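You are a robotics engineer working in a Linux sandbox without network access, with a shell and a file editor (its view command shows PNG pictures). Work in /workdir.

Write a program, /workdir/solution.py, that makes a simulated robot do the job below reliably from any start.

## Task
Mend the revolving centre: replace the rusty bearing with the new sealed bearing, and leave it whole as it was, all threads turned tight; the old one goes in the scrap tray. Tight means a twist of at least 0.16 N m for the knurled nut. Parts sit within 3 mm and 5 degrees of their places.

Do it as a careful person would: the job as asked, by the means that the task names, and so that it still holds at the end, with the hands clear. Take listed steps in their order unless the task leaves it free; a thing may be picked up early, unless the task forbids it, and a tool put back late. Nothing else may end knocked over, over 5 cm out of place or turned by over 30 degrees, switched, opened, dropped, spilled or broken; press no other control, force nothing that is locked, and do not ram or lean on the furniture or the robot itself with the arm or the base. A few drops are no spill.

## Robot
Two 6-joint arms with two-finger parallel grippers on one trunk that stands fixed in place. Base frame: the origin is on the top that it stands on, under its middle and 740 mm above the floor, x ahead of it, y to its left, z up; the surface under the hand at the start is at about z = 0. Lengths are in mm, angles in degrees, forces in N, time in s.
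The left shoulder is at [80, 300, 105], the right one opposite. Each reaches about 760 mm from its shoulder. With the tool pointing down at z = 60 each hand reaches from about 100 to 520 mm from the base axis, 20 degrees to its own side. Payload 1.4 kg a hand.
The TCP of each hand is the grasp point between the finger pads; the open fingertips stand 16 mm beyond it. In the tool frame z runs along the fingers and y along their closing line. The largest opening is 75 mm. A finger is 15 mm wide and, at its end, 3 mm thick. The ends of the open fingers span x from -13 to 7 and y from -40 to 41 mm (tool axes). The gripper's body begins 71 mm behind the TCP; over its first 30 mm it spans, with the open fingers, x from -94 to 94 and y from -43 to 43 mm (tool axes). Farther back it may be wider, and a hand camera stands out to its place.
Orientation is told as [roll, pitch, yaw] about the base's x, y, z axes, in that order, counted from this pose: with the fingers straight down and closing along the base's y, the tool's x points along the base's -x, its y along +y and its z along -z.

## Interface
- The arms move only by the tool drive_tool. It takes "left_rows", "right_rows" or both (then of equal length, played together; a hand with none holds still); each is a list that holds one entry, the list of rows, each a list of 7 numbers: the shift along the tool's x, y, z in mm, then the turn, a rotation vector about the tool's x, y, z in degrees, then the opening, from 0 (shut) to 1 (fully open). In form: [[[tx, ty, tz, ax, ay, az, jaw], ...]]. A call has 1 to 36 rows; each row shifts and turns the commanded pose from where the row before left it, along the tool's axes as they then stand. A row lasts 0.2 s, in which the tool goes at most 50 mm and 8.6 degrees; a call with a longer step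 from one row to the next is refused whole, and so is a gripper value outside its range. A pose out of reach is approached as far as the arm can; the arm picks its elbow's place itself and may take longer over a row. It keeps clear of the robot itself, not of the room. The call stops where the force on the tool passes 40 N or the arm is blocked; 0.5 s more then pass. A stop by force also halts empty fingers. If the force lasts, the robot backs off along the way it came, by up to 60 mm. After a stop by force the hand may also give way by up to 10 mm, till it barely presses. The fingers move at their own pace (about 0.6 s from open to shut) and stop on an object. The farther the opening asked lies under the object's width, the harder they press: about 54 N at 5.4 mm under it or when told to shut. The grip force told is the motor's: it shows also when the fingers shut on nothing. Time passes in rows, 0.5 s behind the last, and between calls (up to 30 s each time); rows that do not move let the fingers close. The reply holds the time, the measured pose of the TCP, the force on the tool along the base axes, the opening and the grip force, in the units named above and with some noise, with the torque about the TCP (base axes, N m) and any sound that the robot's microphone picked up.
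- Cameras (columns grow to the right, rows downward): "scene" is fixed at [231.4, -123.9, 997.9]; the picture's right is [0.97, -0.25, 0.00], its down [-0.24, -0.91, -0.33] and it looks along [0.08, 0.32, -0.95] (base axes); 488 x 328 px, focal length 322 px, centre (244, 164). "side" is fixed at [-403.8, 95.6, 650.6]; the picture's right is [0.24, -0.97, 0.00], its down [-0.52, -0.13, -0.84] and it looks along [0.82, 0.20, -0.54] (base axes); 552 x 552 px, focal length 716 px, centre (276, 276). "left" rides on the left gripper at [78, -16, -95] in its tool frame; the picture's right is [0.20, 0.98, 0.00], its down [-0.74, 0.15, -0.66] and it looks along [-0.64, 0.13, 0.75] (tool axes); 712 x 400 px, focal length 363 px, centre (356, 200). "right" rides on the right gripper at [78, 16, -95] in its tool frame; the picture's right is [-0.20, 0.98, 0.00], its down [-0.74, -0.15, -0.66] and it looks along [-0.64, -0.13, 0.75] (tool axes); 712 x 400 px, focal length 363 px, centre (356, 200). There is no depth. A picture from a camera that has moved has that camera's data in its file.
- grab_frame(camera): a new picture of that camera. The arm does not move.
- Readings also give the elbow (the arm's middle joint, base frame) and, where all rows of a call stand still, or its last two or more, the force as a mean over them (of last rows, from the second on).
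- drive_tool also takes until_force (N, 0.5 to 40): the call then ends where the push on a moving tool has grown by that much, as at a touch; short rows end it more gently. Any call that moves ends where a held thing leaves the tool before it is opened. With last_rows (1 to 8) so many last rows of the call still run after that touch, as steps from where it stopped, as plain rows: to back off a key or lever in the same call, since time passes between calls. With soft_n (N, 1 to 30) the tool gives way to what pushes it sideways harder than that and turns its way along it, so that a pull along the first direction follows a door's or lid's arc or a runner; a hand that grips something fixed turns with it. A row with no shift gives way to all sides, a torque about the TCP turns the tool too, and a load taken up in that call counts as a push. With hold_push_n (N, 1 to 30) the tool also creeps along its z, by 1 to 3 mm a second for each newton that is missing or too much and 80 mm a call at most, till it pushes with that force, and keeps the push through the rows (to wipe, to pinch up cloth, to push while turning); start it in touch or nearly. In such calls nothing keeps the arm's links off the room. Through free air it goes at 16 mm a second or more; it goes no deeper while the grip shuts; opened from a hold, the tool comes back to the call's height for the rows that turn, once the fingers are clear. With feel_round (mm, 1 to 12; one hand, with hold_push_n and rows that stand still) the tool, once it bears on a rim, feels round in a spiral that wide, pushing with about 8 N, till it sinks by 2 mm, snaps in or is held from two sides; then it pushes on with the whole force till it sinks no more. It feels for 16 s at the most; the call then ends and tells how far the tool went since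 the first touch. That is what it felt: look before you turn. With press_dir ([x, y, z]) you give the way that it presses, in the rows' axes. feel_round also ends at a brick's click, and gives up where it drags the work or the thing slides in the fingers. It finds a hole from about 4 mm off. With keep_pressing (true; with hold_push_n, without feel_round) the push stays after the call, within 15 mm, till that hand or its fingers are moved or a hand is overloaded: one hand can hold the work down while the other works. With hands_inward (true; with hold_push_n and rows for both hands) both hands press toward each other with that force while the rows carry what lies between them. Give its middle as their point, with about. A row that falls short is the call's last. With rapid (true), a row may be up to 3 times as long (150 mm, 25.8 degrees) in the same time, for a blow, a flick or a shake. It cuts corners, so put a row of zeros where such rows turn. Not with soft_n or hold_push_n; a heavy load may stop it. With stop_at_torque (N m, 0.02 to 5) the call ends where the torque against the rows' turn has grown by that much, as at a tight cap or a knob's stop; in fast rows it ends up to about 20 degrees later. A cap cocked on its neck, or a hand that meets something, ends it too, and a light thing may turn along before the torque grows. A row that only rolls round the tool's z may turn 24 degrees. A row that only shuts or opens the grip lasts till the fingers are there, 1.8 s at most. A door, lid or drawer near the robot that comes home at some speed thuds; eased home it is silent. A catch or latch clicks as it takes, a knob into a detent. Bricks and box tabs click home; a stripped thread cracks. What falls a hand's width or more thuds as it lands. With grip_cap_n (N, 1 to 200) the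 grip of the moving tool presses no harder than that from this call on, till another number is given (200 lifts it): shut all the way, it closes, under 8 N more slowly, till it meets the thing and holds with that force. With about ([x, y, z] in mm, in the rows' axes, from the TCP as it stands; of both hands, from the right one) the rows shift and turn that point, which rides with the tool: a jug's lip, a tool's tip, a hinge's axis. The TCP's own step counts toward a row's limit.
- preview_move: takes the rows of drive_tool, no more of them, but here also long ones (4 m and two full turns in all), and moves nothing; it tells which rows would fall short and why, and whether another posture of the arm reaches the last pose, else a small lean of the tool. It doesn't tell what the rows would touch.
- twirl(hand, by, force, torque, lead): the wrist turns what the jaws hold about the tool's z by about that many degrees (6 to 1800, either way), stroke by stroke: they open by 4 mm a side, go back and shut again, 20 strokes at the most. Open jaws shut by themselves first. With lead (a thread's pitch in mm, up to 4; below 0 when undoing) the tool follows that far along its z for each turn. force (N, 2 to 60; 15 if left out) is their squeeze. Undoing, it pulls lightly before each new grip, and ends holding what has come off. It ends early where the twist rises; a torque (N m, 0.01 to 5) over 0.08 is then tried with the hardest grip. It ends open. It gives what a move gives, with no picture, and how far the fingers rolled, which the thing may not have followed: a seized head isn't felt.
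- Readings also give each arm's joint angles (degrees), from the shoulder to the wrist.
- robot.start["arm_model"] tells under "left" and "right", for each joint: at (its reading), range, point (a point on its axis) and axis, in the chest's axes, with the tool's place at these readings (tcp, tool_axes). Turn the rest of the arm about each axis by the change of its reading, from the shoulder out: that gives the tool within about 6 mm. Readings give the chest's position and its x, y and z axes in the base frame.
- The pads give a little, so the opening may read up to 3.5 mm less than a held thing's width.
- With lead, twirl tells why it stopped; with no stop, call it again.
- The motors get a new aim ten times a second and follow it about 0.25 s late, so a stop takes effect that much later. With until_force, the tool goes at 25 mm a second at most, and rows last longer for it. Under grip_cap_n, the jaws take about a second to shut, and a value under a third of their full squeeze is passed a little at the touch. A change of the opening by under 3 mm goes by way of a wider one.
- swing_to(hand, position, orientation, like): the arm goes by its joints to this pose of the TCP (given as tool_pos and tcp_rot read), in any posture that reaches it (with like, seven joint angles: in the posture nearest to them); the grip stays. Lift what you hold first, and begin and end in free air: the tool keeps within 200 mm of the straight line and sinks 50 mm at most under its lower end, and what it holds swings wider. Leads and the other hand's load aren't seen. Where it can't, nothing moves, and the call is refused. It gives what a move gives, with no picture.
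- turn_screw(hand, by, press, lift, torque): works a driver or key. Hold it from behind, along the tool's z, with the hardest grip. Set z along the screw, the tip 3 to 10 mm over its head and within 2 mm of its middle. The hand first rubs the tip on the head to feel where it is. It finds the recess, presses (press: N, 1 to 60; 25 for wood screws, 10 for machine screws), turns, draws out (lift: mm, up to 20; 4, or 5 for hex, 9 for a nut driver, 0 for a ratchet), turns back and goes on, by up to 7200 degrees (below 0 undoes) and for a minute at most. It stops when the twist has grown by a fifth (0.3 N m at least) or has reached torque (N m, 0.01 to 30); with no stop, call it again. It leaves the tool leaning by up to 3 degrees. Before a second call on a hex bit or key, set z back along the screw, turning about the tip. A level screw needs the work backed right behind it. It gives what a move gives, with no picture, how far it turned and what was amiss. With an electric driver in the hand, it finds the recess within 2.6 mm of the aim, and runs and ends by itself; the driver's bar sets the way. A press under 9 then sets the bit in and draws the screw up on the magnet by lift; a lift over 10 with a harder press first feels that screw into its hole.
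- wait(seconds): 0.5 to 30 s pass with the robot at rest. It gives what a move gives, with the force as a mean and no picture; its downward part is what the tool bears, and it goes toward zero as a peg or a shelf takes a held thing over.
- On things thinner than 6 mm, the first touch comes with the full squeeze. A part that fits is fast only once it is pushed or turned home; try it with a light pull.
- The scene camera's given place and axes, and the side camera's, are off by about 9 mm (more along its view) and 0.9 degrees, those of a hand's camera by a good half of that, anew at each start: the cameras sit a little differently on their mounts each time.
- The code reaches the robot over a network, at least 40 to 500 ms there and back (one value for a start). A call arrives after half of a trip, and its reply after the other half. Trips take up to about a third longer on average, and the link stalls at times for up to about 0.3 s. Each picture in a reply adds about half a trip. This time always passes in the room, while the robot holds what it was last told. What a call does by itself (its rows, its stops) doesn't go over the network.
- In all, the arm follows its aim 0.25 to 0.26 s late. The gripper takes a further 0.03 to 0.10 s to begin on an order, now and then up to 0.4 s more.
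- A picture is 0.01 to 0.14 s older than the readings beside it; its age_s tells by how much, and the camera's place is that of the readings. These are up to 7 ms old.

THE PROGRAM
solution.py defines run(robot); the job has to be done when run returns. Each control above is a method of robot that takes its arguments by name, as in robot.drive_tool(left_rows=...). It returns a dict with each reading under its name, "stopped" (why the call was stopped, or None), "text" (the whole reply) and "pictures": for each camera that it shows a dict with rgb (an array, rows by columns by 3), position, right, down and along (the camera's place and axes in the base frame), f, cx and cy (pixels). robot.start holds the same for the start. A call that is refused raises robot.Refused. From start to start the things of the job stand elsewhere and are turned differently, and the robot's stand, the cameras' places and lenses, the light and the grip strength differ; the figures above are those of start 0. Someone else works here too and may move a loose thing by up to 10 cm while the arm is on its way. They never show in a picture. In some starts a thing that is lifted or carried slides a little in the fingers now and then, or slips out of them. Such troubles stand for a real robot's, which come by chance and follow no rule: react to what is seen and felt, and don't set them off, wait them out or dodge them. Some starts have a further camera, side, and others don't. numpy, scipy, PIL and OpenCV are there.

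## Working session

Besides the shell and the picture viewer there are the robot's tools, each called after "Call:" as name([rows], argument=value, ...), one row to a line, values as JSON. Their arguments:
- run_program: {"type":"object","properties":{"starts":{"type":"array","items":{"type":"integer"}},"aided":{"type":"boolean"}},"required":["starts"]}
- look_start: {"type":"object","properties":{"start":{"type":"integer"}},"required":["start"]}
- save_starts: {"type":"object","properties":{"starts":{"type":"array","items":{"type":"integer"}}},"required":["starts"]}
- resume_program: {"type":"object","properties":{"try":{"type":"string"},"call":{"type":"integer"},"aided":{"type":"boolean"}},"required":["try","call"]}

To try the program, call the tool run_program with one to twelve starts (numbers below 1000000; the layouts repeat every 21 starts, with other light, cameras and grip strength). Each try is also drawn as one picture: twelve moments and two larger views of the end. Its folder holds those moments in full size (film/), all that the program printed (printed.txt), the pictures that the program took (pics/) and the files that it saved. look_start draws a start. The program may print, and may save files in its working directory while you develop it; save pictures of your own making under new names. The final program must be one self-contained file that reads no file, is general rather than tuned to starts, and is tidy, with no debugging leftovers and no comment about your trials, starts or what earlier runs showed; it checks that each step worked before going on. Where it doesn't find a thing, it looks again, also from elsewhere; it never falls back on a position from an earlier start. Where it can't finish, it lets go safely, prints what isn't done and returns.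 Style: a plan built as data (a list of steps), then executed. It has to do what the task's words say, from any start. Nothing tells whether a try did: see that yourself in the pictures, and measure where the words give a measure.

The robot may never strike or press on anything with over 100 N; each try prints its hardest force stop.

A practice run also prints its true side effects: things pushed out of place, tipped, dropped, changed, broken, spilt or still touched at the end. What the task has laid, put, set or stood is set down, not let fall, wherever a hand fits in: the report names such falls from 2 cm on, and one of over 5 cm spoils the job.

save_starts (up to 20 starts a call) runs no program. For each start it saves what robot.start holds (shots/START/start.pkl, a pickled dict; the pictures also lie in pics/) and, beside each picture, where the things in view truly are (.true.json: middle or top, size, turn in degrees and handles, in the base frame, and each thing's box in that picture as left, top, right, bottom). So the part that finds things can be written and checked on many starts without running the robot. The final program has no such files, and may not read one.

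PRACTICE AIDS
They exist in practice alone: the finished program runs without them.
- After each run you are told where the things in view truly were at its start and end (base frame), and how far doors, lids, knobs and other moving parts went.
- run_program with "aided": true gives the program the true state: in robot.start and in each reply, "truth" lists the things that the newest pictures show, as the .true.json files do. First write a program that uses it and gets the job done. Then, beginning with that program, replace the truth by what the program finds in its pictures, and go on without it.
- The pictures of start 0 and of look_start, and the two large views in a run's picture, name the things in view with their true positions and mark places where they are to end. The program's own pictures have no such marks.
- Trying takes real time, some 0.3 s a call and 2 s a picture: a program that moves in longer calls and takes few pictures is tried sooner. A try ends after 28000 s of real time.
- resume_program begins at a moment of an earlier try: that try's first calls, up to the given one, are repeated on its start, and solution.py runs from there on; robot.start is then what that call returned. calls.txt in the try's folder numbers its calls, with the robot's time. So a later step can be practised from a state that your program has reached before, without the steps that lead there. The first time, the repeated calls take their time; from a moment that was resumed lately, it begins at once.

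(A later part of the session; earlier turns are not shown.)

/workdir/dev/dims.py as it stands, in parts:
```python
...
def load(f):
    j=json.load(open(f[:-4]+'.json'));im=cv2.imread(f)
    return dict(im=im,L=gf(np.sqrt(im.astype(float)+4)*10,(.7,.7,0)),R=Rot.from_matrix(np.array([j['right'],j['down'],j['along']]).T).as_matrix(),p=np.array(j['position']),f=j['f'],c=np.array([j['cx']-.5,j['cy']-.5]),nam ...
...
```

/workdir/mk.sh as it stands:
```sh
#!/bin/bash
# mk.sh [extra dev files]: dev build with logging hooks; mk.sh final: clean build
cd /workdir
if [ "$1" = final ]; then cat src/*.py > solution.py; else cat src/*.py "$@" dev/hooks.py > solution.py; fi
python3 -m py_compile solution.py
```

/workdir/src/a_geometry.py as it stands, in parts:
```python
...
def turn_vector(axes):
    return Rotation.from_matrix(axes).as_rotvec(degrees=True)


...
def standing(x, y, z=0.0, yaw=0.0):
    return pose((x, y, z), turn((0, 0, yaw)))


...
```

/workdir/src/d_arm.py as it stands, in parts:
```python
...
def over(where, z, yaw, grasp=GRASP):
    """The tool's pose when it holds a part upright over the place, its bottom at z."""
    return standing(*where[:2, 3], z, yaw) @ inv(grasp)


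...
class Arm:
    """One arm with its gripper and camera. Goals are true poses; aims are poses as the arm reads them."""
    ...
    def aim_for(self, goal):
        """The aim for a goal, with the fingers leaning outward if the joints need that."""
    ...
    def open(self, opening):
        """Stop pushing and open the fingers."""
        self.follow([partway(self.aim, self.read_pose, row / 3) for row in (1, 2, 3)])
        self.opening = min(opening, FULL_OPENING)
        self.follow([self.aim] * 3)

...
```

View /workdir/v/m.png

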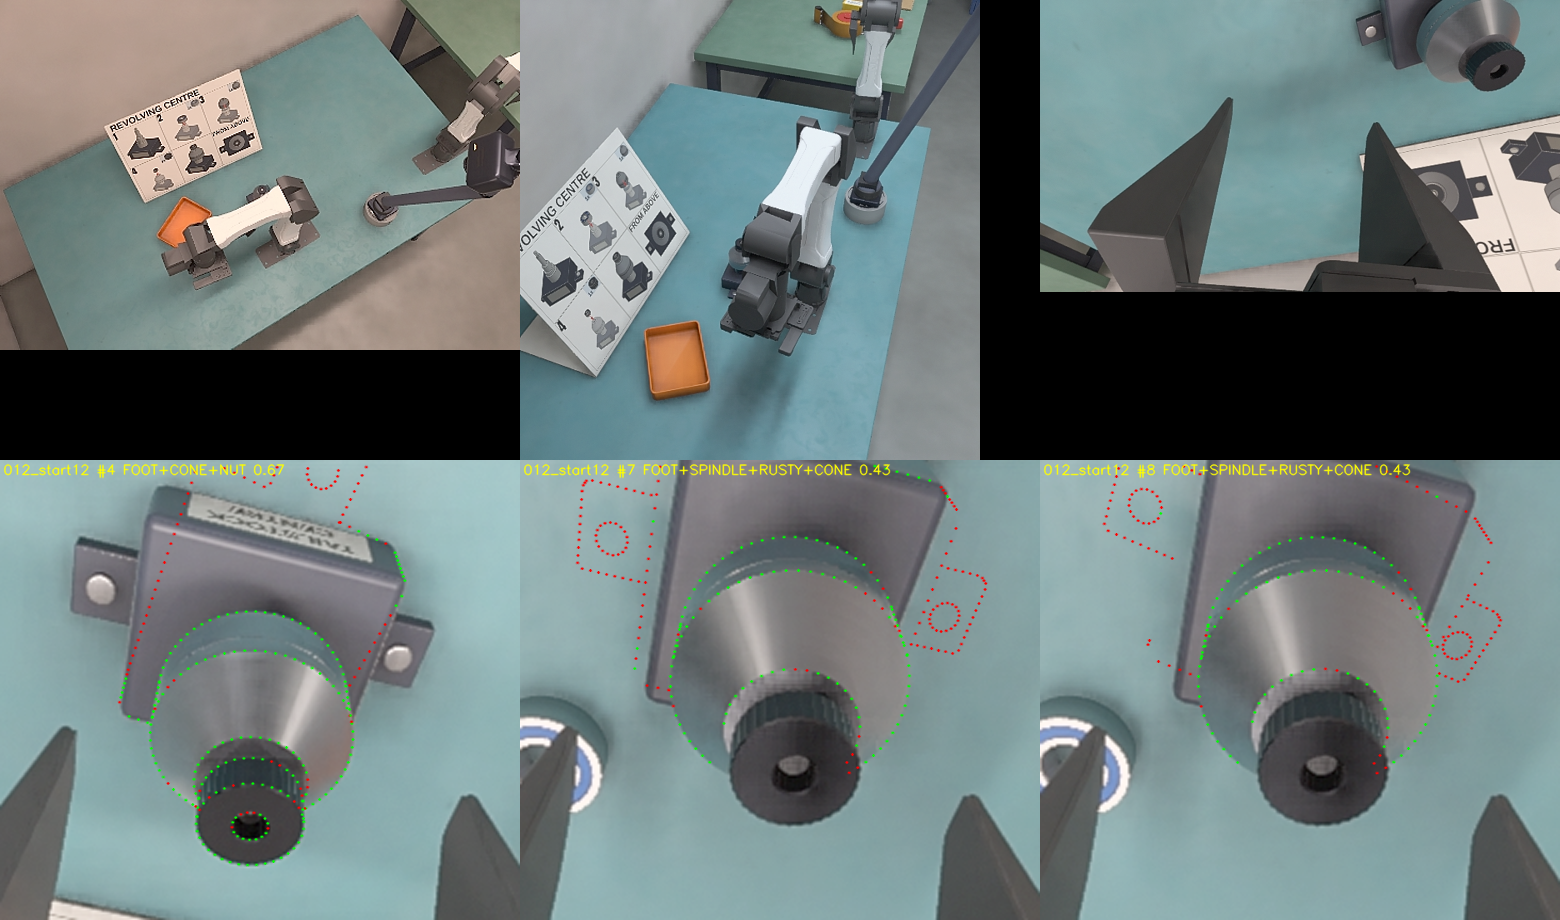

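```bash
cd /workdir && grep "c187 " runs/012_start3/printed.txt; python3 - <<'E'
import json,glob,collections
c=collections.defaultdict(set)
for f in glob.glob('/workdir/shots/*/pics/*.true.json'):
    for t in json.load(open(f))['things']:
        if t['name'] not in('sealed bearing','cone head','knurled nut','scrap','scrap tray','leaflet'): c[int(f.split('/')[3])%21].add((t['name'],tuple(t.get('centre',t.get('top')))))
for k in sorted(c): print(k,c[k])
E
cat > dev/e8.py <<'E'
def run(robot):
    r=robot.r;first=True
    for side in('left','right'):
      a=Arm(robot,side);print(side)
      for R in (90,100,110,120,130,140,150,160,170,180):
        for z in (0,58,136):
            out=''
            for t in range(-90,91,15):
                w=a.root@standing(R,0)
                try: aims=[a.aim]+[a.aim_for(g) for g in (over(a.root@standing(220,0),max(z,60),t),over(w,z,t))]
                except Setback: out+='?';continue
                rows=[np.r_[(s:=inv(p)@q)[:3,3],turn_vector(s[:3,:3]),1].tolist() for p,q in zip(aims,aims[1:])]
                x=r.preview_move(**{side+'_rows':[rows]})
                bad='row 2' in x['text']
                if first or bad and '#' not in out and R in(120,140): print({k:v for k,v in x.items() if k!='truth'})
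                first=False
                out+='#' if bad else '.'
            print(R,z,out)
      break
E
./mk.sh dev/e8.py
```

```text
  c187 t512 r settle<close_on 21 [ 128.9 -193.2   77.1] [  3.6   1.1 117.5] F [-1.6  0.6  1.1] Tz -0.01 w 75.0 0.0 {'right hand out of reach, approached as far as the arm can': "row 6 (row 6: the arm would meet the robot's body; short by 4.0 mm and 0.0 degrees)"}
```

Call:
run_program(starts=[3], aided=true)

```text
start 3: the program ran to its end; ended at 61 s after 378 calls; force stops 0; side effects: none; picture: runs/013_start3/film.png
truly, at the start (base frame, mm): sealed bearing middle [123.0, -179.0, 8.0], turned 45.0 degrees; cone head middle [265.0, 50.0, 79.0], turned -90.0 degrees; knurled nut middle [265.0, 50.0, 108.0], turned -90.0 degrees; scrap top [261.0, 283.0, 4.0], turned -59.0 degrees; scrap tray middle [261.0, 283.0, 15.0], turned -59.0 degrees; leaflet middle [515.0, -34.0, 133.0], turned -100.0 degrees
truly, at the end (base frame, mm): sealed bearing middle [123.0, -179.0, 8.0], turned 45.0 degrees; cone head middle [265.0, 50.0, 79.0], turned -90.0 degrees; knurled nut middle [265.0, 50.0, 108.0], turned -90.0 degrees; scrap top [261.0, 283.0, 4.0], turned -59.0 degrees; scrap tray middle [261.0, 283.0, 15.0], turned -59.0 degrees; leaflet middle [515.0, -34.0, 133.0], turned -100.0 degrees
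```

```bash
cd /workdir && grep -v '^$' runs/013_start3/printed.txt | cut -c1-900
```

```text
left
{'stopped': None, 'text': "left hand would fall short: row 2 (row 2: the arm would meet the robot's body; short by 46.0 mm and 0.0 degrees; no clear posture reaches the last pose from here)", 'left hand would fall short': "row 2 (row 2: the arm would meet the robot's body; short by 46.0 mm and 0.0 degrees; no clear posture reaches the last pose from here)", 'pictures': {}}
90 0 #############
90 58 #######..####
90 136 ???......#???
100 0 #########.###
100 58 #######..####
100 136 ??.........??
110 0 ########..###
110 58 ###.###...###
110 136 ?...........?
{'stopped': None, 'text': "left hand would fall short: row 2 (row 2: the arm would meet the robot's body; short by 12.0 mm and 0.0 degrees; no clear posture reaches the last pose from here; it does with the tool turned by [0.0, 15.0, 0.0] degrees about the base axes)", 'left hand would fall short': "row 2 (row 2: the arm would meet the robot's body; short by 12.0 mm and 0.0 degrees; no clear posture reaches the last pose from here; it does with the tool turned by [0.0, 15.0, 0.0] degrees about the base axes)", 'pictures': {}}
120 0 ##.#####...##
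{'stopped': None, 'text': "left hand would fall short: row 2 (row 2: the arm would meet the robot's body; short by 4.0 mm and 0.0 degrees; no clear posture reaches the last pose from here; it does with the tool turned by [-13.0, 7.0, 0.0] degrees about the base axes)", 'left hand would fall short': "row 2 (row 2: the arm would meet the robot's body; short by 4.0 mm and 0.0 degrees; no clear posture reaches the last pose from here; it does with the tool turned by [-13.0, 7.0, 0.0] degrees about the base axes)", 'pictures': {}}
120 58 ....###.....#
120 136 .............
130 0 ....####....#
130 58 .............
130 136 .............
{'stopped': None, 'text': "left hand would fall short: row 2 (row 2: the arm would meet the robot's body; short by 17.0 mm and 0.0 degrees; no clear posture reaches the last pose from here; it does with the tool turned by [-13.0, 7.0, 0.0] degrees about the base axes)", 'left hand would fall short': "row 2 (row 2: the arm would meet the robot's body; short by 17.0 mm and 0.0 degrees; no clear posture reaches the last pose from here; it does with the tool turned by [-13.0, 7.0, 0.0] degrees about the base axes)", 'pictures': {}}
140 0 ....###......
140 58 .............
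140 136 .............
150 0 ....###......
150 58 .............
150 136 .............
160 0 .............
160 58 .............
160 136 .............
170 0 .............
170 58 .............
170 136 .............
180 0 .............
180 58 .............
180 136 .............
cpu 5 views 1
```

```bash
cd /workdir && cat > dev/e8.py <<'E'
def run(robot):
    r=robot.r
    a=Arm(robot,'left');side='left'
    for az in (-90,-75,-60,-45,45,80):
      for R in (120,135,150,175,200,250,300):
        out=''
        for z in (0,136):
            for t in range(-90,91,30):
                B=a.root@standing(0,0,0,az)
                try: aims=[a.aim]+[a.aim_for(g) for g in (over(a.root@standing(220,0),130,t),over(a.root@standing(0,0,0,az*.6)@standing(max(R,170),0),130,t+az*.6),over(B@standing(R,0),130,t+az),over(B@standing(R,0),z,t+az))]
                except Setback: out+='?';continue
                rows=[np.r_[(s:=inv(p)@q)[:3,3],turn_vector(s[:3,:3]),1].tolist() for p,q in zip(aims,aims[1:])]
                x=r.preview_move(**{side+'_rows':[rows]})
                out+='#' if 'body' in x['text'] else 'x' if 'short' in x['text'] else '.'
            out+=' '
        print(az,R,out)
    print(x)
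E
./mk.sh dev/e8.py
```

```text
(no output)
```

Call:
run_program(starts=[3], aided=true)

```text
start 3: the program ran to its end; ended at 96 s after 588 calls; force stops 0; side effects: none; picture: runs/014_start3/film.png
truly, at the start (base frame, mm): sealed bearing middle [123.0, -179.0, 8.0], turned 45.0 degrees; cone head middle [265.0, 50.0, 79.0], turned -90.0 degrees; knurled nut middle [265.0, 50.0, 108.0], turned -90.0 degrees; scrap top [261.0, 283.0, 4.0], turned -59.0 degrees; scrap tray middle [261.0, 283.0, 15.0], turned -59.0 degrees; leaflet middle [515.0, -34.0, 133.0], turned -100.0 degrees
truly, at the end (base frame, mm): sealed bearing middle [123.0, -179.0, 8.0], turned 45.0 degrees; cone head middle [265.0, 50.0, 79.0], turned -90.0 degrees; knurled nut middle [265.0, 50.0, 108.0], turned -90.0 degrees; scrap top [261.0, 283.0, 4.0], turned -59.0 degrees; scrap tray middle [261.0, 283.0, 15.0], turned -59.0 degrees; leaflet middle [515.0, -34.0, 133.0], turned -100.0 degrees
```

```bash
cd /workdir && grep -v '^$' runs/014_start3/printed.txt | cut -c1-300 | paste - - -; grep -v '^$' runs/012_start1/printed.txt | sed -n '/Done: unscrew/,/Done: put the nut on/p' | grep -v "settle" | cut -c1-150 | head -230
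```

```text
-90 120 ####### ....... 	-90 135 ####.## ....... 	-90 150 ####.## ....... 
-90 175 .#.#... ....... 	-90 200 ####... ....... 	-90 250 ####### #.#.... 
-90 300 ####### ##..... 	-75 120 ####.## ....... 	-75 135 ####.## ....... 
-75 150 ####..# ....... 	-75 175 ....... ....... 	-75 200 ....... ....... 
-75 250 ....... ....... 	-75 300 .#..... ....... 	-60 120 ####.## ....... 
-60 135 ####..# ....... 	-60 150 ####... ....... 	-60 175 ....... ....... 
-60 200 ....... ....... 	-60 250 ....... ....... 	-60 300 ....... ....... 
-45 120 ####.## ....... 	-45 135 ####... ....... 	-45 150 ..##... ....... 
-45 175 ....... ....... 	-45 200 ....... ....... 	-45 250 ....... ....... 
-45 300 ....... ....... 	45 120 ####### ....... 	45 135 ..##.## ....... 
45 150 ..##... ....... 	45 175 ....... ....... 	45 200 ....... ....... 
45 250 ....... ....... 	45 300 ....... ....... 	80 120 ####### ....... 
80 135 ####.## ....... 	80 150 #.##.## ....... 	80 175 ....... ....... 
80 200 ....... ....... 	80 250 ....... ....... 	80 300 ....... ....... 
{'stopped': None, 'text': 'every row is in reach', 'every row is in reach': '', 'truth': [{'name': 'sealed bearing', 'centre': [123.0, -179.0, 8.0], 'size': [42.0, 42.0, 16.0], 'yaw': 45.0, 'tilt': 0, 'foot_top_z': [0.0, 16.0]}, {'name': 'cone head', 'centre': [265.0, 50.0, 79.0], 'size': [55.0, 55.	cpu 10 views 1	
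Done: unscrew the nut and lay it aside.
  c130 t413 l rise<travel 12 [306.4 329.3 148.4] [-1.8  0.4 21.3] F [ 0.   0.8 -1.9] Tz 0.04 w 45.6 0.1 
  c131 t416 l travel<look_at 7 [344.8 208.6 153.7] [ -2.2  -1.2 -16.8] F [-3.5  1.3 -2.5] Tz 0.03 w 74.7 0.1 
    fit#39 v25 sight FOOT+SPINDLE+RUSTY 0.72 g [-0.2 -0.   0.1  2.4 -1.9 -0.2] 
    sight [363.6 202.5   0. ] grasp at [345.2 208.4 137.2] lean [ 1.9 -0.6  2.5]
    fit#40 v25 see CONE 0.74 g [-0. -0.  0.] z 59.5
  c133 t419 l travel<take 4 [363.2 202.4 155.5] [ -2.2  -1.  -17.3] F [-3.5  0.7 -2. ] Tz 0.04 w 74.7 0.1 
    fit#41 v26 sight FOOT+SPINDLE+RUSTY 0.73 g [-1.  -0.7 -0.2 -0.9 -0.5 -0. ] 
    sight [361.7 201.5   0. ] grasp at [362.9 201.9  94.9] lean [ 2.  -0.6  2.3]
    fit#42 v26 see CONE 0.80 g [-0.2  0.2  0. ] z 59.7
    fit#43 v27 sight FOOT+SPINDLE+RUSTY 0.73 g [-0.5 -0.5 -0.1  0.  -0.3 -0. ] 
    sight [361.8 201.1   0. ] grasp at [363.  200.5  62. ] lean [ 1.9 -0.6  2.1]
    fit#44 v27 see CONE 0.78 g [ 0.2 -0.2 -0. ] z 59.6
  c139 t439 l shut<close_on 4 [361.9 201.   77.1] [ -2.   -0.2 -17.8] F [-0.8  0.2 -1.2] Tz 0.04 w 54.4 31.0 
  c140 t446 l ease<take 32 [362.6 200.9 144.1] [ -2.    0.  -17.9] F [-4.7  0.5 -5.9] Tz 0.01 w 54.4 31.4 
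    free_spot   [225. 135.   0.]@0
  c141 t448 l travel<look_at 8 [197.5 162.  148.9] [ -2.3   0.1 -44.7] F [ 2.4 -2.7 -1.6] Tz 0.01 w 54.4 30.7 
      TRUE cone head [203.0, 161.0, 149.0] 0 -162.0
      TRUE rusty bearing [364.0, 202.0, 66.0] 0 -135.0
    fit#45 v28 view CONE 0.79 g [-0.   0.3  0.3 -0.2  0. ] held [-0.   0.2 19.8] [-0.2  0.2 -0. ]
    bare v28  True
    best_yaw   -45.00
  c143 t452 l travel<set_down 4 [222.7 136.7 146. ] [ -2.3   0.7 -44.7] F [-2.4  2.3 -5.4] Tz 0.03 w 54.4 30.4 
  c144 t454 l set_down<park 7 [222.7 135.5  58.1] [ -2.3  -0.1 -44.7] F [ 0.2 -0.3 -2.8] Tz 0.05 w 54.4 30.2 
      TRUE cone head [230.0, 133.0, 58.0] 1 -162.0
    fit#46 v29 view CONE 0.78 g [-0.   0.2  0.3 -0.2  0.1] held [ 0.   0.2 19.8] [-0.2  0.3 -0. ]
  c146 t457 l set_down<park 5 [225.2 133.5  30.9] [ -2.3  -0.8 -44.8] F [-0.6 -0.7 -2.8] Tz 0.02 w 54.4 30.9 
  c147 t459 l ease<lower 5 [224.4 133.8  24. ] [ -2.1  -0.6 -45. ] F [-0.7  0.8 -3.6] Tz 0.04 w 54.4 30.8 
  c148 t461 l ease<lower 5 [224.5 134.1  19.1] [ -2.1  -0.8 -44.9] F [-1.3 -0.1  0.4] Tz 0.05 w 54.4 31.1 
  c149 t463 l ease<lower 5 [224.5 133.6  18.7] [ -2.1  -0.8 -45. ] F [ 0.5 -0.5  3.6] Tz 0.0 w 54.4 30.5 
  c150 t464 l ease<lower 5 [224.5 133.2  18.4] [ -2.2  -0.9 -45. ] F [1.  0.  9.4] Tz 0.03 w 54.4 30.6 
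  c151 t466 l open<let_go 3 [224.8 133.8  19.2] [ -2.3  -0.9 -44.9] F [ 0.9 -1.   1.8] Tz 0.06 w 54.4 30.6 
  c152 t468 l open<let_go 3 [224.9 134.   19.2] [ -2.3  -0.9 -45. ] F [ 0.2 -0.2 -0.2] Tz 0.05 w 74.8 0.0 
      TRUE cone head [231.0, 133.0, 20.0] 0 -162.0
    fit#47 v30 sight CONE 0.82 g [ 0.7 -0.4 -0.7  0.1  0.2 -0. ] 
    sight [224.9 133.9   0. ] grasp at [225.  133.8   0.7] lean [ 1.7 -1.3  0.5]
Done: lift the cone head off and lay it aside.
  c154 t472 l rise<travel 12 [226.2 133.6 144.6] [ -2.2   0.1 -45.2] F [ 0.5  0.5 -1.5] Tz 0.0 w 74.8 0.1 
  c155 t474 l travel<look_at 7 [345.5 210.1 151.2] [ -1.9  -0.9 -17.9] F [-4.2  0.9 -2.7] Tz 0.03 w 74.8 0.0 
    fit#48 v31 sight FOOT+SPINDLE 0.74 g [-0.1 -0.3 -0.1  0.6  1.1 -0. ] 
    sight [362.9 203.2   0. ] grasp at [345.8 210.  134.7] lean [ 1.9 -0.6  2.5]
    fit#49 v31 see RUSTY 0.79 g [ 0.3 -0.4 -0. ] z 57.7
  c157 t478 l travel<take 4 [363.2 204.7 153. ] [ -1.9  -1.  -17.9] F [-4.7  1.1 -2.2] Tz -0.02 w 74.8 0.0 
    fit#50 v32 sight FOOT+SPINDLE 0.82 g [-0.5 -0.5 -0.3 -0.3 -1.1  0. ] 
    sight [362.2 201.    0. ] grasp at [362.7 203.8  92.6] lean [ 2.  -0.6  2.2]
    fit#51 v32 see RUSTY 0.76 g [ 0.2 -0.4 -0. ] z 57.7
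    fit#52 v33 sight FOOT+SPINDLE 0.74 g [-0.2 -0.3  0.3 -0.2  0.1  0. ] 
    sight [361.7 201.2   0. ] grasp at [361.9 201.8  58.3] lean [ 1.9 -0.6  2. ]
    fit#53 v33 see RUSTY 0.74 g [ 0.5 -0.8 -0. ] z 57.6
  c162 t494 l shut<close_on 4 [361.7 200.9  75.6] [ -2.1  -0.2 -18. ] F [-2.5  0.7  0.4] Tz 0.02 w 41.5 33.9 
  c163 t501 l ease<take 32 [362.6 201.4 149.5] [ -2.1  -0.3 -17.9] F [-4.4  1.7 -2.9] Tz 0.03 w 41.5 34.0 
  c164 t505 l travel<look_at 17 [388.  417.3 153.9] [-1.5 -3.1 19.9] F [-4.1 -2.  -4. ] Tz 0.0 w 41.5 34.5 
      TRUE rusty bearing [386.0, 417.0, 144.0] 3 -97.0
    fit#54 v34 view RUSTY 0.78 g [-0.3  0.6  0.6  0.  -0. ] held [-0.9  0.4 20.6] [ 0.  -0.1 -0. ]
    tray v34  [462. 447.   0.]@42
    best_yaw   20.09
  c166 t510 l travel<set_down 5 [454.4 443.1 152.5] [ -1.5 -11.6  20.2] F [-2.1 -1.5 -0.9] Tz -0.01 w 41.5 33.7 
  c167 t513 l set_down<scrap 7 [460.1 445.6  64.5] [-1.5 -0.6 20.2] F [-6.4 -2.5 -2.9] Tz -0.01 w 41.5 33.9 
      TRUE rusty bearing [459.0, 444.0, 53.0] 0 -97.0
    fit#55 v35 view RUSTY 0.81 g [-0.3  0.6  0.6 -0.1 -0. ] held [-0.8  0.4 20.6] [-0.1 -0.2 -0. ]
  c169 t517 l set_down<scrap 5 [463.1 447.3  42.3] [-1.5 -1.  20.2] F [ 0.8 -0.6  0.7] Tz 0.0 w 41.5 34.5 
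  c170 t518 l ease<lower 3 [461.9 446.5  38.8] [-1.5 -0.5 20.2] F [-3.8 -1.4 -1.7] Tz 0.01 w 41.5 34.0 
  c171 t520 l ease<lower 5 [462.3 446.4  35.4] [-1.7 -0.4 20.2] F [1.  0.4 0.6] Tz 0.01 w 41.5 33.9 
  c172 t522 l ease<lower 5 [461.8 446.9  29.2] [-1.7 -0.5 20.3] F [-0.1  0.2  0. ] Tz -0.01 w 41.5 33.7 
  c173 t524 l ease<lower 5 [463.5 447.1  23.3] [-1.7 -0.8 20.3] F [0.6 0.5 0.4] Tz 0.03 w 41.5 34.2 
  c174 t526 l ease<lower 5 [463.1 447.   21.8] [-1.7 -0.8 20.3] F [-1.2  0.   2.7] Tz -0.02 w 41.5 33.6 
  c175 t527 l open<let_go 3 [463.2 446.6  22.3] [-1.7 -0.8 20.2] F [0.6 0.2 1.3] Tz 0.0 w 41.5 34.2 
  c176 t529 l open<let_go 3 [463.2 446.5  22.3] [-1.7 -0.8 20.2] F [ 1.4  0.3 -0.2] Tz -0.01 w 62.2 0.2 
      TRUE rusty bearing [462.0, 446.0, 12.0] 0 -97.0
    fit#56 v36 sight RUSTY 0.82 g [-0.5  0.5  0.1 -0.  -0.2 -0. ] 
    sight [463.8 447.1   4. ] grasp at [463.3 446.4   5.6] lean [1.1 1.1 2.3]
  c178 t534 l rise<travel 11 [462.  444.9 138.1] [ -1.7 -10.8  20.2] F [ 1.9  1.3 -0.7] Tz -0.03 w 62.2 0.0 
  c179 t535 l rise<travel 1 [460.4 444.5 152.7] [ -1.7 -12.8  20.2] F [ 1.5  0.6 -0.5] Tz -0.02 w 62.2 0.1 
  c180 t537 l travel<look_at 5 [401.2 423.6 145.6] [-1.7 -3.1 20.3] F [4.8 1.1 1.6] Tz 0.07 w 75.0 0.0 
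    tray v37  [468. 450.   0.]@42
Done: put the rusty bearing in the scrap tray.
    best_yaw   -18.53
  c182 t543 l travel<look_at 19 [191.  256.5 152.3] [ -2.2  -0.4 -18.1] F [2.2 0.5 2.3] Tz -0.04 w 75.0 0.1 
    fit#57 v38 sight SEALED 0.90 g [-0.1 -0.8  1.3 -0.   0.2  0. ] 
    sight [228.2 246.    0. ] grasp at [191.2 256.3 137.6] lean [ 1.6 -0.8  4.3]
    best_yaw   -17.82
  c184 t547 l travel<look_at 4 [189.3 257.7 150.3] [ -2.2   0.  -17.9] F [ 2.  -0.9  0.6] Tz 0.02 w 75.0 0.1 
    fit#58 v39 sight SEALED 0.90 g [-0.  -0.3  0.5  0.1  0.1  0. ] 
    sight [228.8 246.9   0. ] grasp at [189.4 257.6 135.9] lean [ 1.6 -0.8  4.6]
    best_yaw   -17.45
  c186 t552 l travel<take 5 [223.8 246.3 148.4] [ -2.3   1.2 -17.7] F [-2.5 -0.1 -1.3] Tz 0.02 w 75.0 0.0 
    fit#59 v40 sight SEALED 0.78 g [-0.  -0.3  0.7 -0.2 -0.6  0. ] 
    sight [227.4 242.4   0. ] grasp at [228.3 246.5  54.8] lean [ 1.8 -0.9  3.5]
    fit#60 v41 sight SEALED 0.74 g [-0.   0.2  0.3 -0.2 -0.1  0. ] 
    sight [226.5 242.1   0. ] grasp at [226.6 242.9  19.1] lean [ 1.8 -0.8  3.1]
    fit#61 v42 sight SEALED 0.68 g [ 0.1  0.5  0.1  0.  -0.1 -0. ] 
    sight [226.6 241.9   0. ] grasp at [227.8 242.2   0.2] lean [ 1.8 -0.6  2.8]
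  c195 t582 l shut<close_on 4 [226.9 241.9  16.4] [ -1.8  -0.2 -17.3] F [1.1 0.4 0.1] Tz -0.04 w 41.4 30.0 
  c196 t585 l rise<take 12 [228.3 241.9 144. ] [ -1.8   0.5 -17.3] F [-0.8 -0.3 -2.1] Tz -0.03 w 41.4 30.6 
  c197 t588 l travel<mount 7 [363.2 198.5 150.5] [ -1.8  -1.  -17.5] F [-4.7  0.9 -4.1] Tz 0.05 w 41.4 30.6 
      TRUE sealed bearing [362.0, 199.0, 144.0] 0 72.0
    fit#62 v43 view SEALED 0.75 g [ 0.2  0.6  0.2 -0.1  0. ] held [ 0.5  0.5 19.4] [-0.1  0.1  0. ]
    fit#63 v43 sight FOOT+SPINDLE 0.74 g [ 0.  -0.1  1.6  1.3  0.2 -0. ] 
    sight [364.3 201.6   0. ] grasp at [363.5 198.5 134. ] lean [ 1.9 -0.6  2.5]
    held_offset   [ -1.1  -2.5 134.7]
      TRUE sealed bearing [365.0, 201.0, 125.0] 0 72.0
    fit#64 v44 view SEALED 0.77 g [ 0.2  0.6  0.2 -0.  -0. ] held [ 0.4  0.4 19.5] [-0. -0. -0.]
    fit#65 v44 sight FOOT+SPINDLE 0.76 g [-0.7 -0.7 -0.2 -1.1 -0.1 -0. ] 
    sight [362.  201.5   0. ] grasp at [364.6 200.7 116.6] lean [ 1.9 -0.6  2.4]
    held_offset   [  2.3  -0.2 115.8]
      TRUE sealed bearing [363.0, 202.0, 124.0] 1 71.0
    fit#66 v45 view SEALED 0.75 g [ 0.1  0.6  0.2  0.  -0. ] held [ 0.3  0.4 19.6] [ 0.  -0.1  0. ]
    fit#67 v45 sight FOOT+SPINDLE 0.77 g [-0.4 -0.5 -0.4  0.  -0.2 -0. ] 
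    sight [362.1 201.2   0. ] grasp at [361.8 200.8 115.8] lean [ 1.9 -0.6  2.3]
    held_offset   [ -0.4   0.1 114.9]
  c205 t614 l ease<lower 6 [362.3 200.2 128.8] [ -2.    0.1 -18.3] F [ 1.8 -0.4  0.9] Tz 0.05 w 41.4 30.4 
  c206 t615 l ease<lower 5 [363.3 200.4 124.3] [ -2.   -0.1 -18.2] F [3.4 0.1 0.1] Tz 0.02 w 41.4 30.3 
  c207 t617 l ease<lower 5 [362.9 200.6 116.2] [ -2.1   0.1 -18.1] F [ 3.  -0.8  0.4] Tz 0.0 w 41.4 30.3 
  c208 t619 l ease<lower 5 [363.6 200.1 110.9] [ -2.1  -0.1 -18.1] F [ 3.7 -1.3  0.9] Tz 0.03 w 41.4 30.4 
  c209 t621 l ease<lower 5 [363.3 200.1 106.4] [ -2.   -0.1 -18.2] F [ 2.5 -0.5  0.4] Tz 0.07 w 41.4 30.4 
  c210 t623 l ease<lower 5 [362.8 200.4  99.4] [ -2.    0.  -18.2] F [ 2.3 -1.   0.1] Tz 0.02 w 41.4 30.9 
  c211 t625 l ease<lower 5 [363.5 199.7  93.9] [ -2.   -0.3 -18.2] F [ 2.4 -0.8  0.7] Tz 0.02 w 41.4 30.9 
  c212 t627 l ease<lower 5 [363.  199.6  88.7] [ -2.   -0.3 -18.3] F [ 1.9 -0.5  0. ] Tz 0.02 w 41.4 30.5 
  c213 t629 l ease<lower 5 [363.1 200.1  83.9] [ -2.   -0.4 -18.2] F [ 0.7  0.  -0.7] Tz 0.02 w 41.4 30.7 
  c214 t631 l ease<lower 5 [362.6 200.5  78.5] [ -1.9  -0.4 -18.2] F [-1.3 -0.3 -0.7] Tz 0.0 w 41.4 30.5 
  c215 t633 l ease<lower 5 [363.  200.2  74.4] [ -1.9  -0.7 -18.2] F [0.8 0.8 0.3] Tz -0.02 w 41.4 30.4 
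  c216 t634 l ease<lower 5 [362.8 199.8  74. ] [ -1.9  -1.1 -18.3] F [ 1.9 -0.2  5.7] Tz -0.01 w 41.4 30.4 
      TRUE sealed bearing [364.0, 201.0, 66.0] 1 71.0
    fit#68 v46 view SEALED 0.66 g [0.2 0.6 0.2 0.  0. ] held [ 0.5  0.4 19.4] [ 0.  0. -0.]
    fit#69 v46 sight FOOT+SPINDLE 0.74 g [-0.  -0.   0.4 -0.3 -0.4 -0. ] 
    sight [361.5 200.4   0. ] grasp at [363.2 199.7  57. ] lean [ 1.9 -0.6  2. ]
    held_offset   [ 1.2 -0.1 56.8]
  c218 t639 l open<let_go 3 [362.5 199.7  74.7] [ -1.9  -1.1 -18.4] F [ 0.   0.3 -0.7] Tz 0.01 w 41.4 30.6 
  c219 t640 l open<let_go 3 [362.4 199.4  74.8] [ -1.9  -1.1 -18.4] F [ 0.  -1.  -1.4] Tz 0.0 w 62.4 0.1 
      TRUE sealed bearing [364.0, 201.0, 66.0] 0 71.0
    fit#70 v47 sight FOOT+SPINDLE 0.71 g [-0.1 -0.2 -0.3 -0.2 -0.2 -0. ] 
    sight [361.1 200.1   0. ] grasp at [362.8 199.3  57.7] lean [ 1.9 -0.6  1.9]
    fit#71 v47 see SEALED 0.65 g [ 0.7 -1.1 -0. ] z 57.4
Done: fit the sealed bearing.
    best_yaw   -45.21
  c221 t645 l rise<travel 7 [363.7 199.3 155.1] [ -1.9  -1.6 -18.5] F [-2.4  0.8 -2. ] Tz -0.02 w 62.4 0.1 
  c222 t648 l travel<look_at 8 [194.3 163.9 155.5] [ -2.2  -0.3 -45.3] F [ 1.8 -1.7  1.1] Tz -0.03 w 75.0 0.0 
    fit#72 v48 sight CONE 0.90 g [ 0.5  0.3 -1.6  0.2  0.3 -0. ] 
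    sight [228.5 137.6   0. ] grasp at [194.3 163.9 138.2] lean [ 1.7 -1.3  1.7]
    best_yaw   -43.94
  c224 t651 l travel<look_at 4 [195.1 165.7 155. ] [ -2.2  -0.1 -44.8] F [ 1.5 -1.7  0.2] Tz -0.06 w 75.0 0.1 
    fit#73 v49 sight CONE 0.92 g [ 0.1  0.  -0.3 -0.   0.1 -0. ] 
    sight [228.5 139.    0. ] grasp at [195.  165.7 137.6] lean [ 1.7 -1.3  1.6]
    best_yaw   -43.70
  c226 t655 l travel<take 5 [221.6 141.1 157. ] [ -2.2  -0.6 -44.4] F [-3.4  2.1 -2. ] Tz 0.01 w 75.0 0.0 
    fit#74 v50 sight CONE 0.81 g [ 0.  -0.1  0.2 -0.3 -0.6  0. ] 
    sight [225.9 134.4   0. ] grasp at [227.4 140.1  58.6] lean [ 1.8 -1.3  0.9]
    fit#75 v51 sight CONE 0.81 g [ 0.  -0.1 -0.3 -0.3 -0.2 -0. ] 
    sight [224.5 133.5   0. ] grasp at [226.4 135.   20.7] lean [ 1.8 -1.3  0.6]
    fit#76 v52 sight CONE 0.81 g [ 0.1 -0.2 -0.3 -0.1 -0.  -0. ] 
    sight [224.3 133.4   0. ] grasp at [225.  133.2   0.3] lean [ 1.7 -1.3  0.5]
  c233 t674 l shut<close_on 4 [224.8 133.   18.8] [ -2.1  -0.3 -43.9] F [-0.7  0.9  0. ] Tz 0.0 w 54.6 30.5 
  c234 t678 l rise<take 12 [228.9 130.5 139.7] [ -2.1   0.8 -44. ] F [-0.2 -0.3 -5.8] Tz -0.03 w 54.6 30.7 
  c235 t679 l rise<take 1 [229.9 129.9 154. ] [ -2.1   0.3 -44. ] F [-0.4 -0.1 -5.4] Tz 0.0 w 54.6 30.5 
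  c236 t681 l travel<mount 7 [364.  198.7 145.1] [ -2.   -0.9 -17.7] F [-3.9  1.5 -6.8] Tz 0.04 w 54.6 30.8 
      TRUE cone head [364.0, 199.0, 147.0] 0 -136.0
    fit#77 v53 view CONE 0.75 g [0.3 0.2 0.1 0.1 0.1] held [ 0.7  0.1 19.4] [ 0.1  0.4 -0. ]
    fit#78 v53 sight FOOT+SPINDLE+SEALED 0.79 g [-0.5  0.2  0.1  1.   0.5  0.1] 
    sight [363.2 201.1   0. ] grasp at [364.3 198.6 128.5] lean [ 1.9 -0.6  2.4]
    held_offset   [  0.5  -2.1 128.2]
      TRUE cone head [366.0, 201.0, 133.0] 0 -137.0
    fit#79 v54 view CONE 0.71 g [0.3 0.3 0.1 0.1 0.1] held [ 0.8  0.2 19.3] [ 0.1  0.5 -0. ]
    fit#80 v54 sight FOOT+SPINDLE+SEALED 0.83 g [-0.9 -1.  -0.9 -1.   0.4  0. ] 
    sight [361.1 202.    0. ] grasp at [363.9 201.2 114.1] lean [ 1.9 -0.6  2.3]
    held_offset   [  2.1  -0.4 113.1]
      TRUE cone head [364.0, 202.0, 134.0] 0 -137.0
    fit#81 v55 view CONE 0.71 g [0.3 0.3 0.1 0.  0.1] held [ 0.8  0.2 19.3] [ 0.   0.5 -0. ]
    fit#82 v55 sight FOOT+SPINDLE+SEALED 0.83 g [-0.7 -1.  -1.   0.1 -0.3 -0. ] 
    sight [361.2 201.4   0. ] grasp at [361.8 201.4 116.1] lean [ 1.9 -0.7  2.3]
    held_offset   [ -0.1   0.5 114.9]
  c244 t708 l ease<lower 6 [361.7 201.4 127.6] [ -1.8  -0.1 -18.6] F [ 1.5 -0.2 -3.5] Tz 0.01 w 54.6 30.3 
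  c245 t709 l ease<lower 5 [362.2 201.1 120.9] [ -1.9  -0.2 -18.6] F [ 3.6 -2.  -2.3] Tz -0.02 w 54.6 29.9 
  c246 t711 l ease<lower 5 [362.9 201.2 117.6] [ -1.9  -0.3 -18.5] F [ 3.4 -2.  -2.9] Tz 0.0 w 54.6 30.8 
  c247 t713 l ease<lower 5 [362.4 200.9 109.2] [ -1.9  -0.3 -18.6] F [ 3.9 -0.2 -3.3] Tz 0.0 w 54.6 30.5 
  c248 t715 l ease<lower 5 [361.6 200.8 104.3] [ -1.9  -0.1 -18.6] F [ 2.2 -0.8 -3.6] Tz 0.0 w 54.6 30.1 
  c249 t717 l ease<lower 5 [361.8 200.8  98.6] [ -1.9  -0.2 -18.6] F [ 3.  -0.5 -3.8] Tz 0.02 w 54.6 30.0 
  c250 t719 l ease<lower 5 [361.9 201.   92.6] [ -1.9  -0.3 -18.6] F [ 4.1 -0.6 -2.2] Tz 0.03 w 54.6 30.8 
  c251 t721 l ease<lower 5 [362.1 201.1  87.8] [ -1.9  -0.5 -18.5] F [ 2.7 -1.4 -3.5] Tz 0.03 w 54.6 30.4 
  c252 t723 l ease<lower 5 [362.2 201.   81.1] [ -1.9  -0.7 -18.6] F [ 3.8 -1.3 -2.7] Tz 0.02 w 54.6 30.1 
  c253 t725 l ease<lower 5 [362.1 201.   77.8] [ -1.8  -0.8 -18.6] F [ 2.4 -1.1 -3.2] Tz -0.04 w 54.6 30.1 
  c254 t727 l ease<lower 5 [362.3 200.7  77. ] [ -1.9  -1.1 -18.5] F [ 3.5 -1.4  1. ] Tz -0.02 w 54.6 30.3 
      TRUE cone head [364.0, 202.0, 79.0] 0 -137.0
    fit#83 v56 view CONE 0.72 g [ 0.3  0.2  0.1 -0.1  0.2] held [ 0.9  0.2 19.3] [-0.1  0.9 -0. ]
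    fit#84 v56 sight FOOT+SPINDLE+SEALED 0.67 g [ 0.  -0.1 -0.1  0.3 -0.2  0. ] 
    sight [361.7 201.    0. ] grasp at [362.7 200.6  59.9] lean [ 1.9 -0.6  1.9]
    held_offset   [ 0.1  0.1 59.5]
  c256 t731 l open<let_go 3 [361.6 201.   77.4] [ -1.9  -1.  -18.6] F [ 0.4 -0.5 -4.1] Tz -0.02 w 54.6 30.2 
  c257 t732 l open<let_go 3 [359.9 201.9  78.1] [ -1.9  -0.6 -18.6] F [ 1.4 -0.1 -2.1] Tz 0.03 w 74.4 0.0 
      TRUE cone head [364.0, 201.0, 79.0] 0 -137.0
    fit#85 v57 sight FOOT+SPINDLE+SEALED 0.68 g [-0.2 -0.3 -0.7 -0.2  0.4 -0. ] 
    sight [361.4 201.8   0. ] grasp at [360.1 201.9  61. ] lean [ 1.9 -0.7  1.9]
    fit#86 v57 see CONE 0.81 g [-0.1 -0.   0. ] z 59.6
Done: put the cone head back.
    best_yaw   21.90
  c259 t737 l rise<travel 7 [358.9 201.9 157.1] [ -1.9  -0.8 -18.6] F [-1.8  0.3 -2.1] Tz 0.02 w 74.4 0.1 
  c260 t740 l travel<look_at 8 [262.  314.7 160.1] [-1.6  0.2 20.7] F [2.5 0.  2. ] Tz -0.03 w 74.4 0.0 
    fit#87 v58 sight NUT 0.84 g [ 0.1 -0.1 -0.4 -0.   0.3 -0. ] 
    sight [302.3 333.7   0. ] grasp at [262.1 314.7 144.9] lean [ 1.6 -0.1  3.8]
    best_yaw   7.91
  c262 t743 l travel<look_at 4 [258.3 326.9 158.8] [-1.5  0.1  8.9] F [ 3.1 -0.3  2.8] Tz 0.04 w 74.4 0.0 
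    fit#88 v59 sight NUT 0.80 g [ 0.1 -0.4 -0.1  0.   0.  -0. ] 
    sight [302.7 333.9   0. ] grasp at [258.4 326.9 143.6] lean [ 1.6 -0.2  3.8]
    best_yaw   7.94
  c264 t746 l travel<take 5 [295.8 332.9 160. ] [-1.6 -0.2  7.9] F [-2.7 -1.4 -2.3] Tz 0.03 w 74.4 0.0 
    fit#89 v60 sight NUT 0.78 g [-0.1  0.1 -0.5 -0.1 -0.7 -0. ] 
    sight [301.8 328.8   0. ] grasp at [300.9 334.4  64.1] lean [1.6 0.1 2.6]
    fit#90 v61 sight NUT 0.71 g [-0.1 -0.3 -0.2 -0.1  0.  -0. ] 
    sight [301.3 328.8   0. ] grasp at [303.5 329.   20.7] lean [1.6 0.1 2.2]
    fit#91 v62 sight NUT 0.72 g [ 0.1 -0.1 -0.  -0.1 -0.1 -0. ] 
    sight [301.1 328.5   0. ] grasp at [301.1 329.5  -0.7] lean [1.5 0.1 2. ]
  c271 t766 l shut<close_on 4 [301.1 329.2  16.3] [-1.6  0.2  7.8] F [-0.1  0.1 -0.4] Tz 0.01 w 24.7 30.5 
  c272 t770 l rise<take 12 [302.9 329.3 144.5] [-1.6  0.9  7.8] F [-0.7  0.3 -1.9] Tz 0.0 w 24.7 29.8 
  c273 t773 l travel<mount 13 [358.7 203.9 152.6] [-0.6  1.9 70.2] F [-4.1  0.8 -2.8] Tz -0.03 w 24.7 30.4 
      TRUE knurled nut [356.0, 203.0, 143.0] 0 48.0
    fit#92 v63 view NUT 0.69 g [-0.1  0.3 -0.1  0.1  0.1] held [-0.1  0.2 18.9] [ 0.1  0.6 -0. ]
    fit#93 v63 sight FOOT+SPINDLE+SEALED+CONE 0.81 g [-0.7 -1.  -0.5  3.   0.4 -0.3] 
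    sight [367.1 202.8   0. ] grasp at [358.8 203.9 134.9] lean [ 1.8 -0.5  1.3]
    held_offset   [ -8.5   1.3 134.7]
      TRUE knurled nut [364.0, 202.0, 126.0] 0 48.0
    fit#94 v64 view NUT 0.72 g [-0.   0.1 -0.1 -0.1  0.2] held [ 0.1  0.1 18.7] [-0.1  0.8  0. ]
    fit#95 v64 sight FOOT+SPINDLE+SEALED+CONE 0.71 g [-0.2 -0.7 -0.4  0.5 -0.2  0.3] 
    sight [368.  202.5   0. ] grasp at [368.  203.1 117.3] lean [ 1.9 -0.5  1.2]
    held_offset   [ -0.2   0.5 117.3]
  c279 t791 l ease<lower 5 [367.6 202.3 132.6] [ 0.   1.3 72.1] F [-0.2  0.4  0.1] Tz -0.01 w 24.7 30.0 
  c280 t793 l ease<lower 5 [369.2 201.6 128.2] [-0.4  1.2 72. ] F [ 1.  -0.3  1.1] Tz -0.02 w 24.7 30.6 
  c281 t795 l ease<lower 5 [368.3 203.1 124.3] [-0.3  0.9 72.1] F [1.4 0.1 6.2] Tz 0.0 w 24.7 30.6 
  c282 t797 l ease<lower 5 [368.1 202.6 123.9] [-1.1  0.9 72.1] F [0.6 1.  6.6] Tz -0.03 w 24.8 30.5 
      TRUE knurled nut [364.0, 202.0, 115.0] 0 48.0
    fit#96 v65 view NUT 0.73 g [ 0.2 -0.  -0.4 -0.4  0.5] held [ 0.8  0.  18.1] [-0.4  2.3 -0. ]
    fit#97 v65 sight FOOT+SPINDLE+SEALED+CONE 0.74 g [-0.1 -0.8  0.4  0.1 -0.   0. ] 
```

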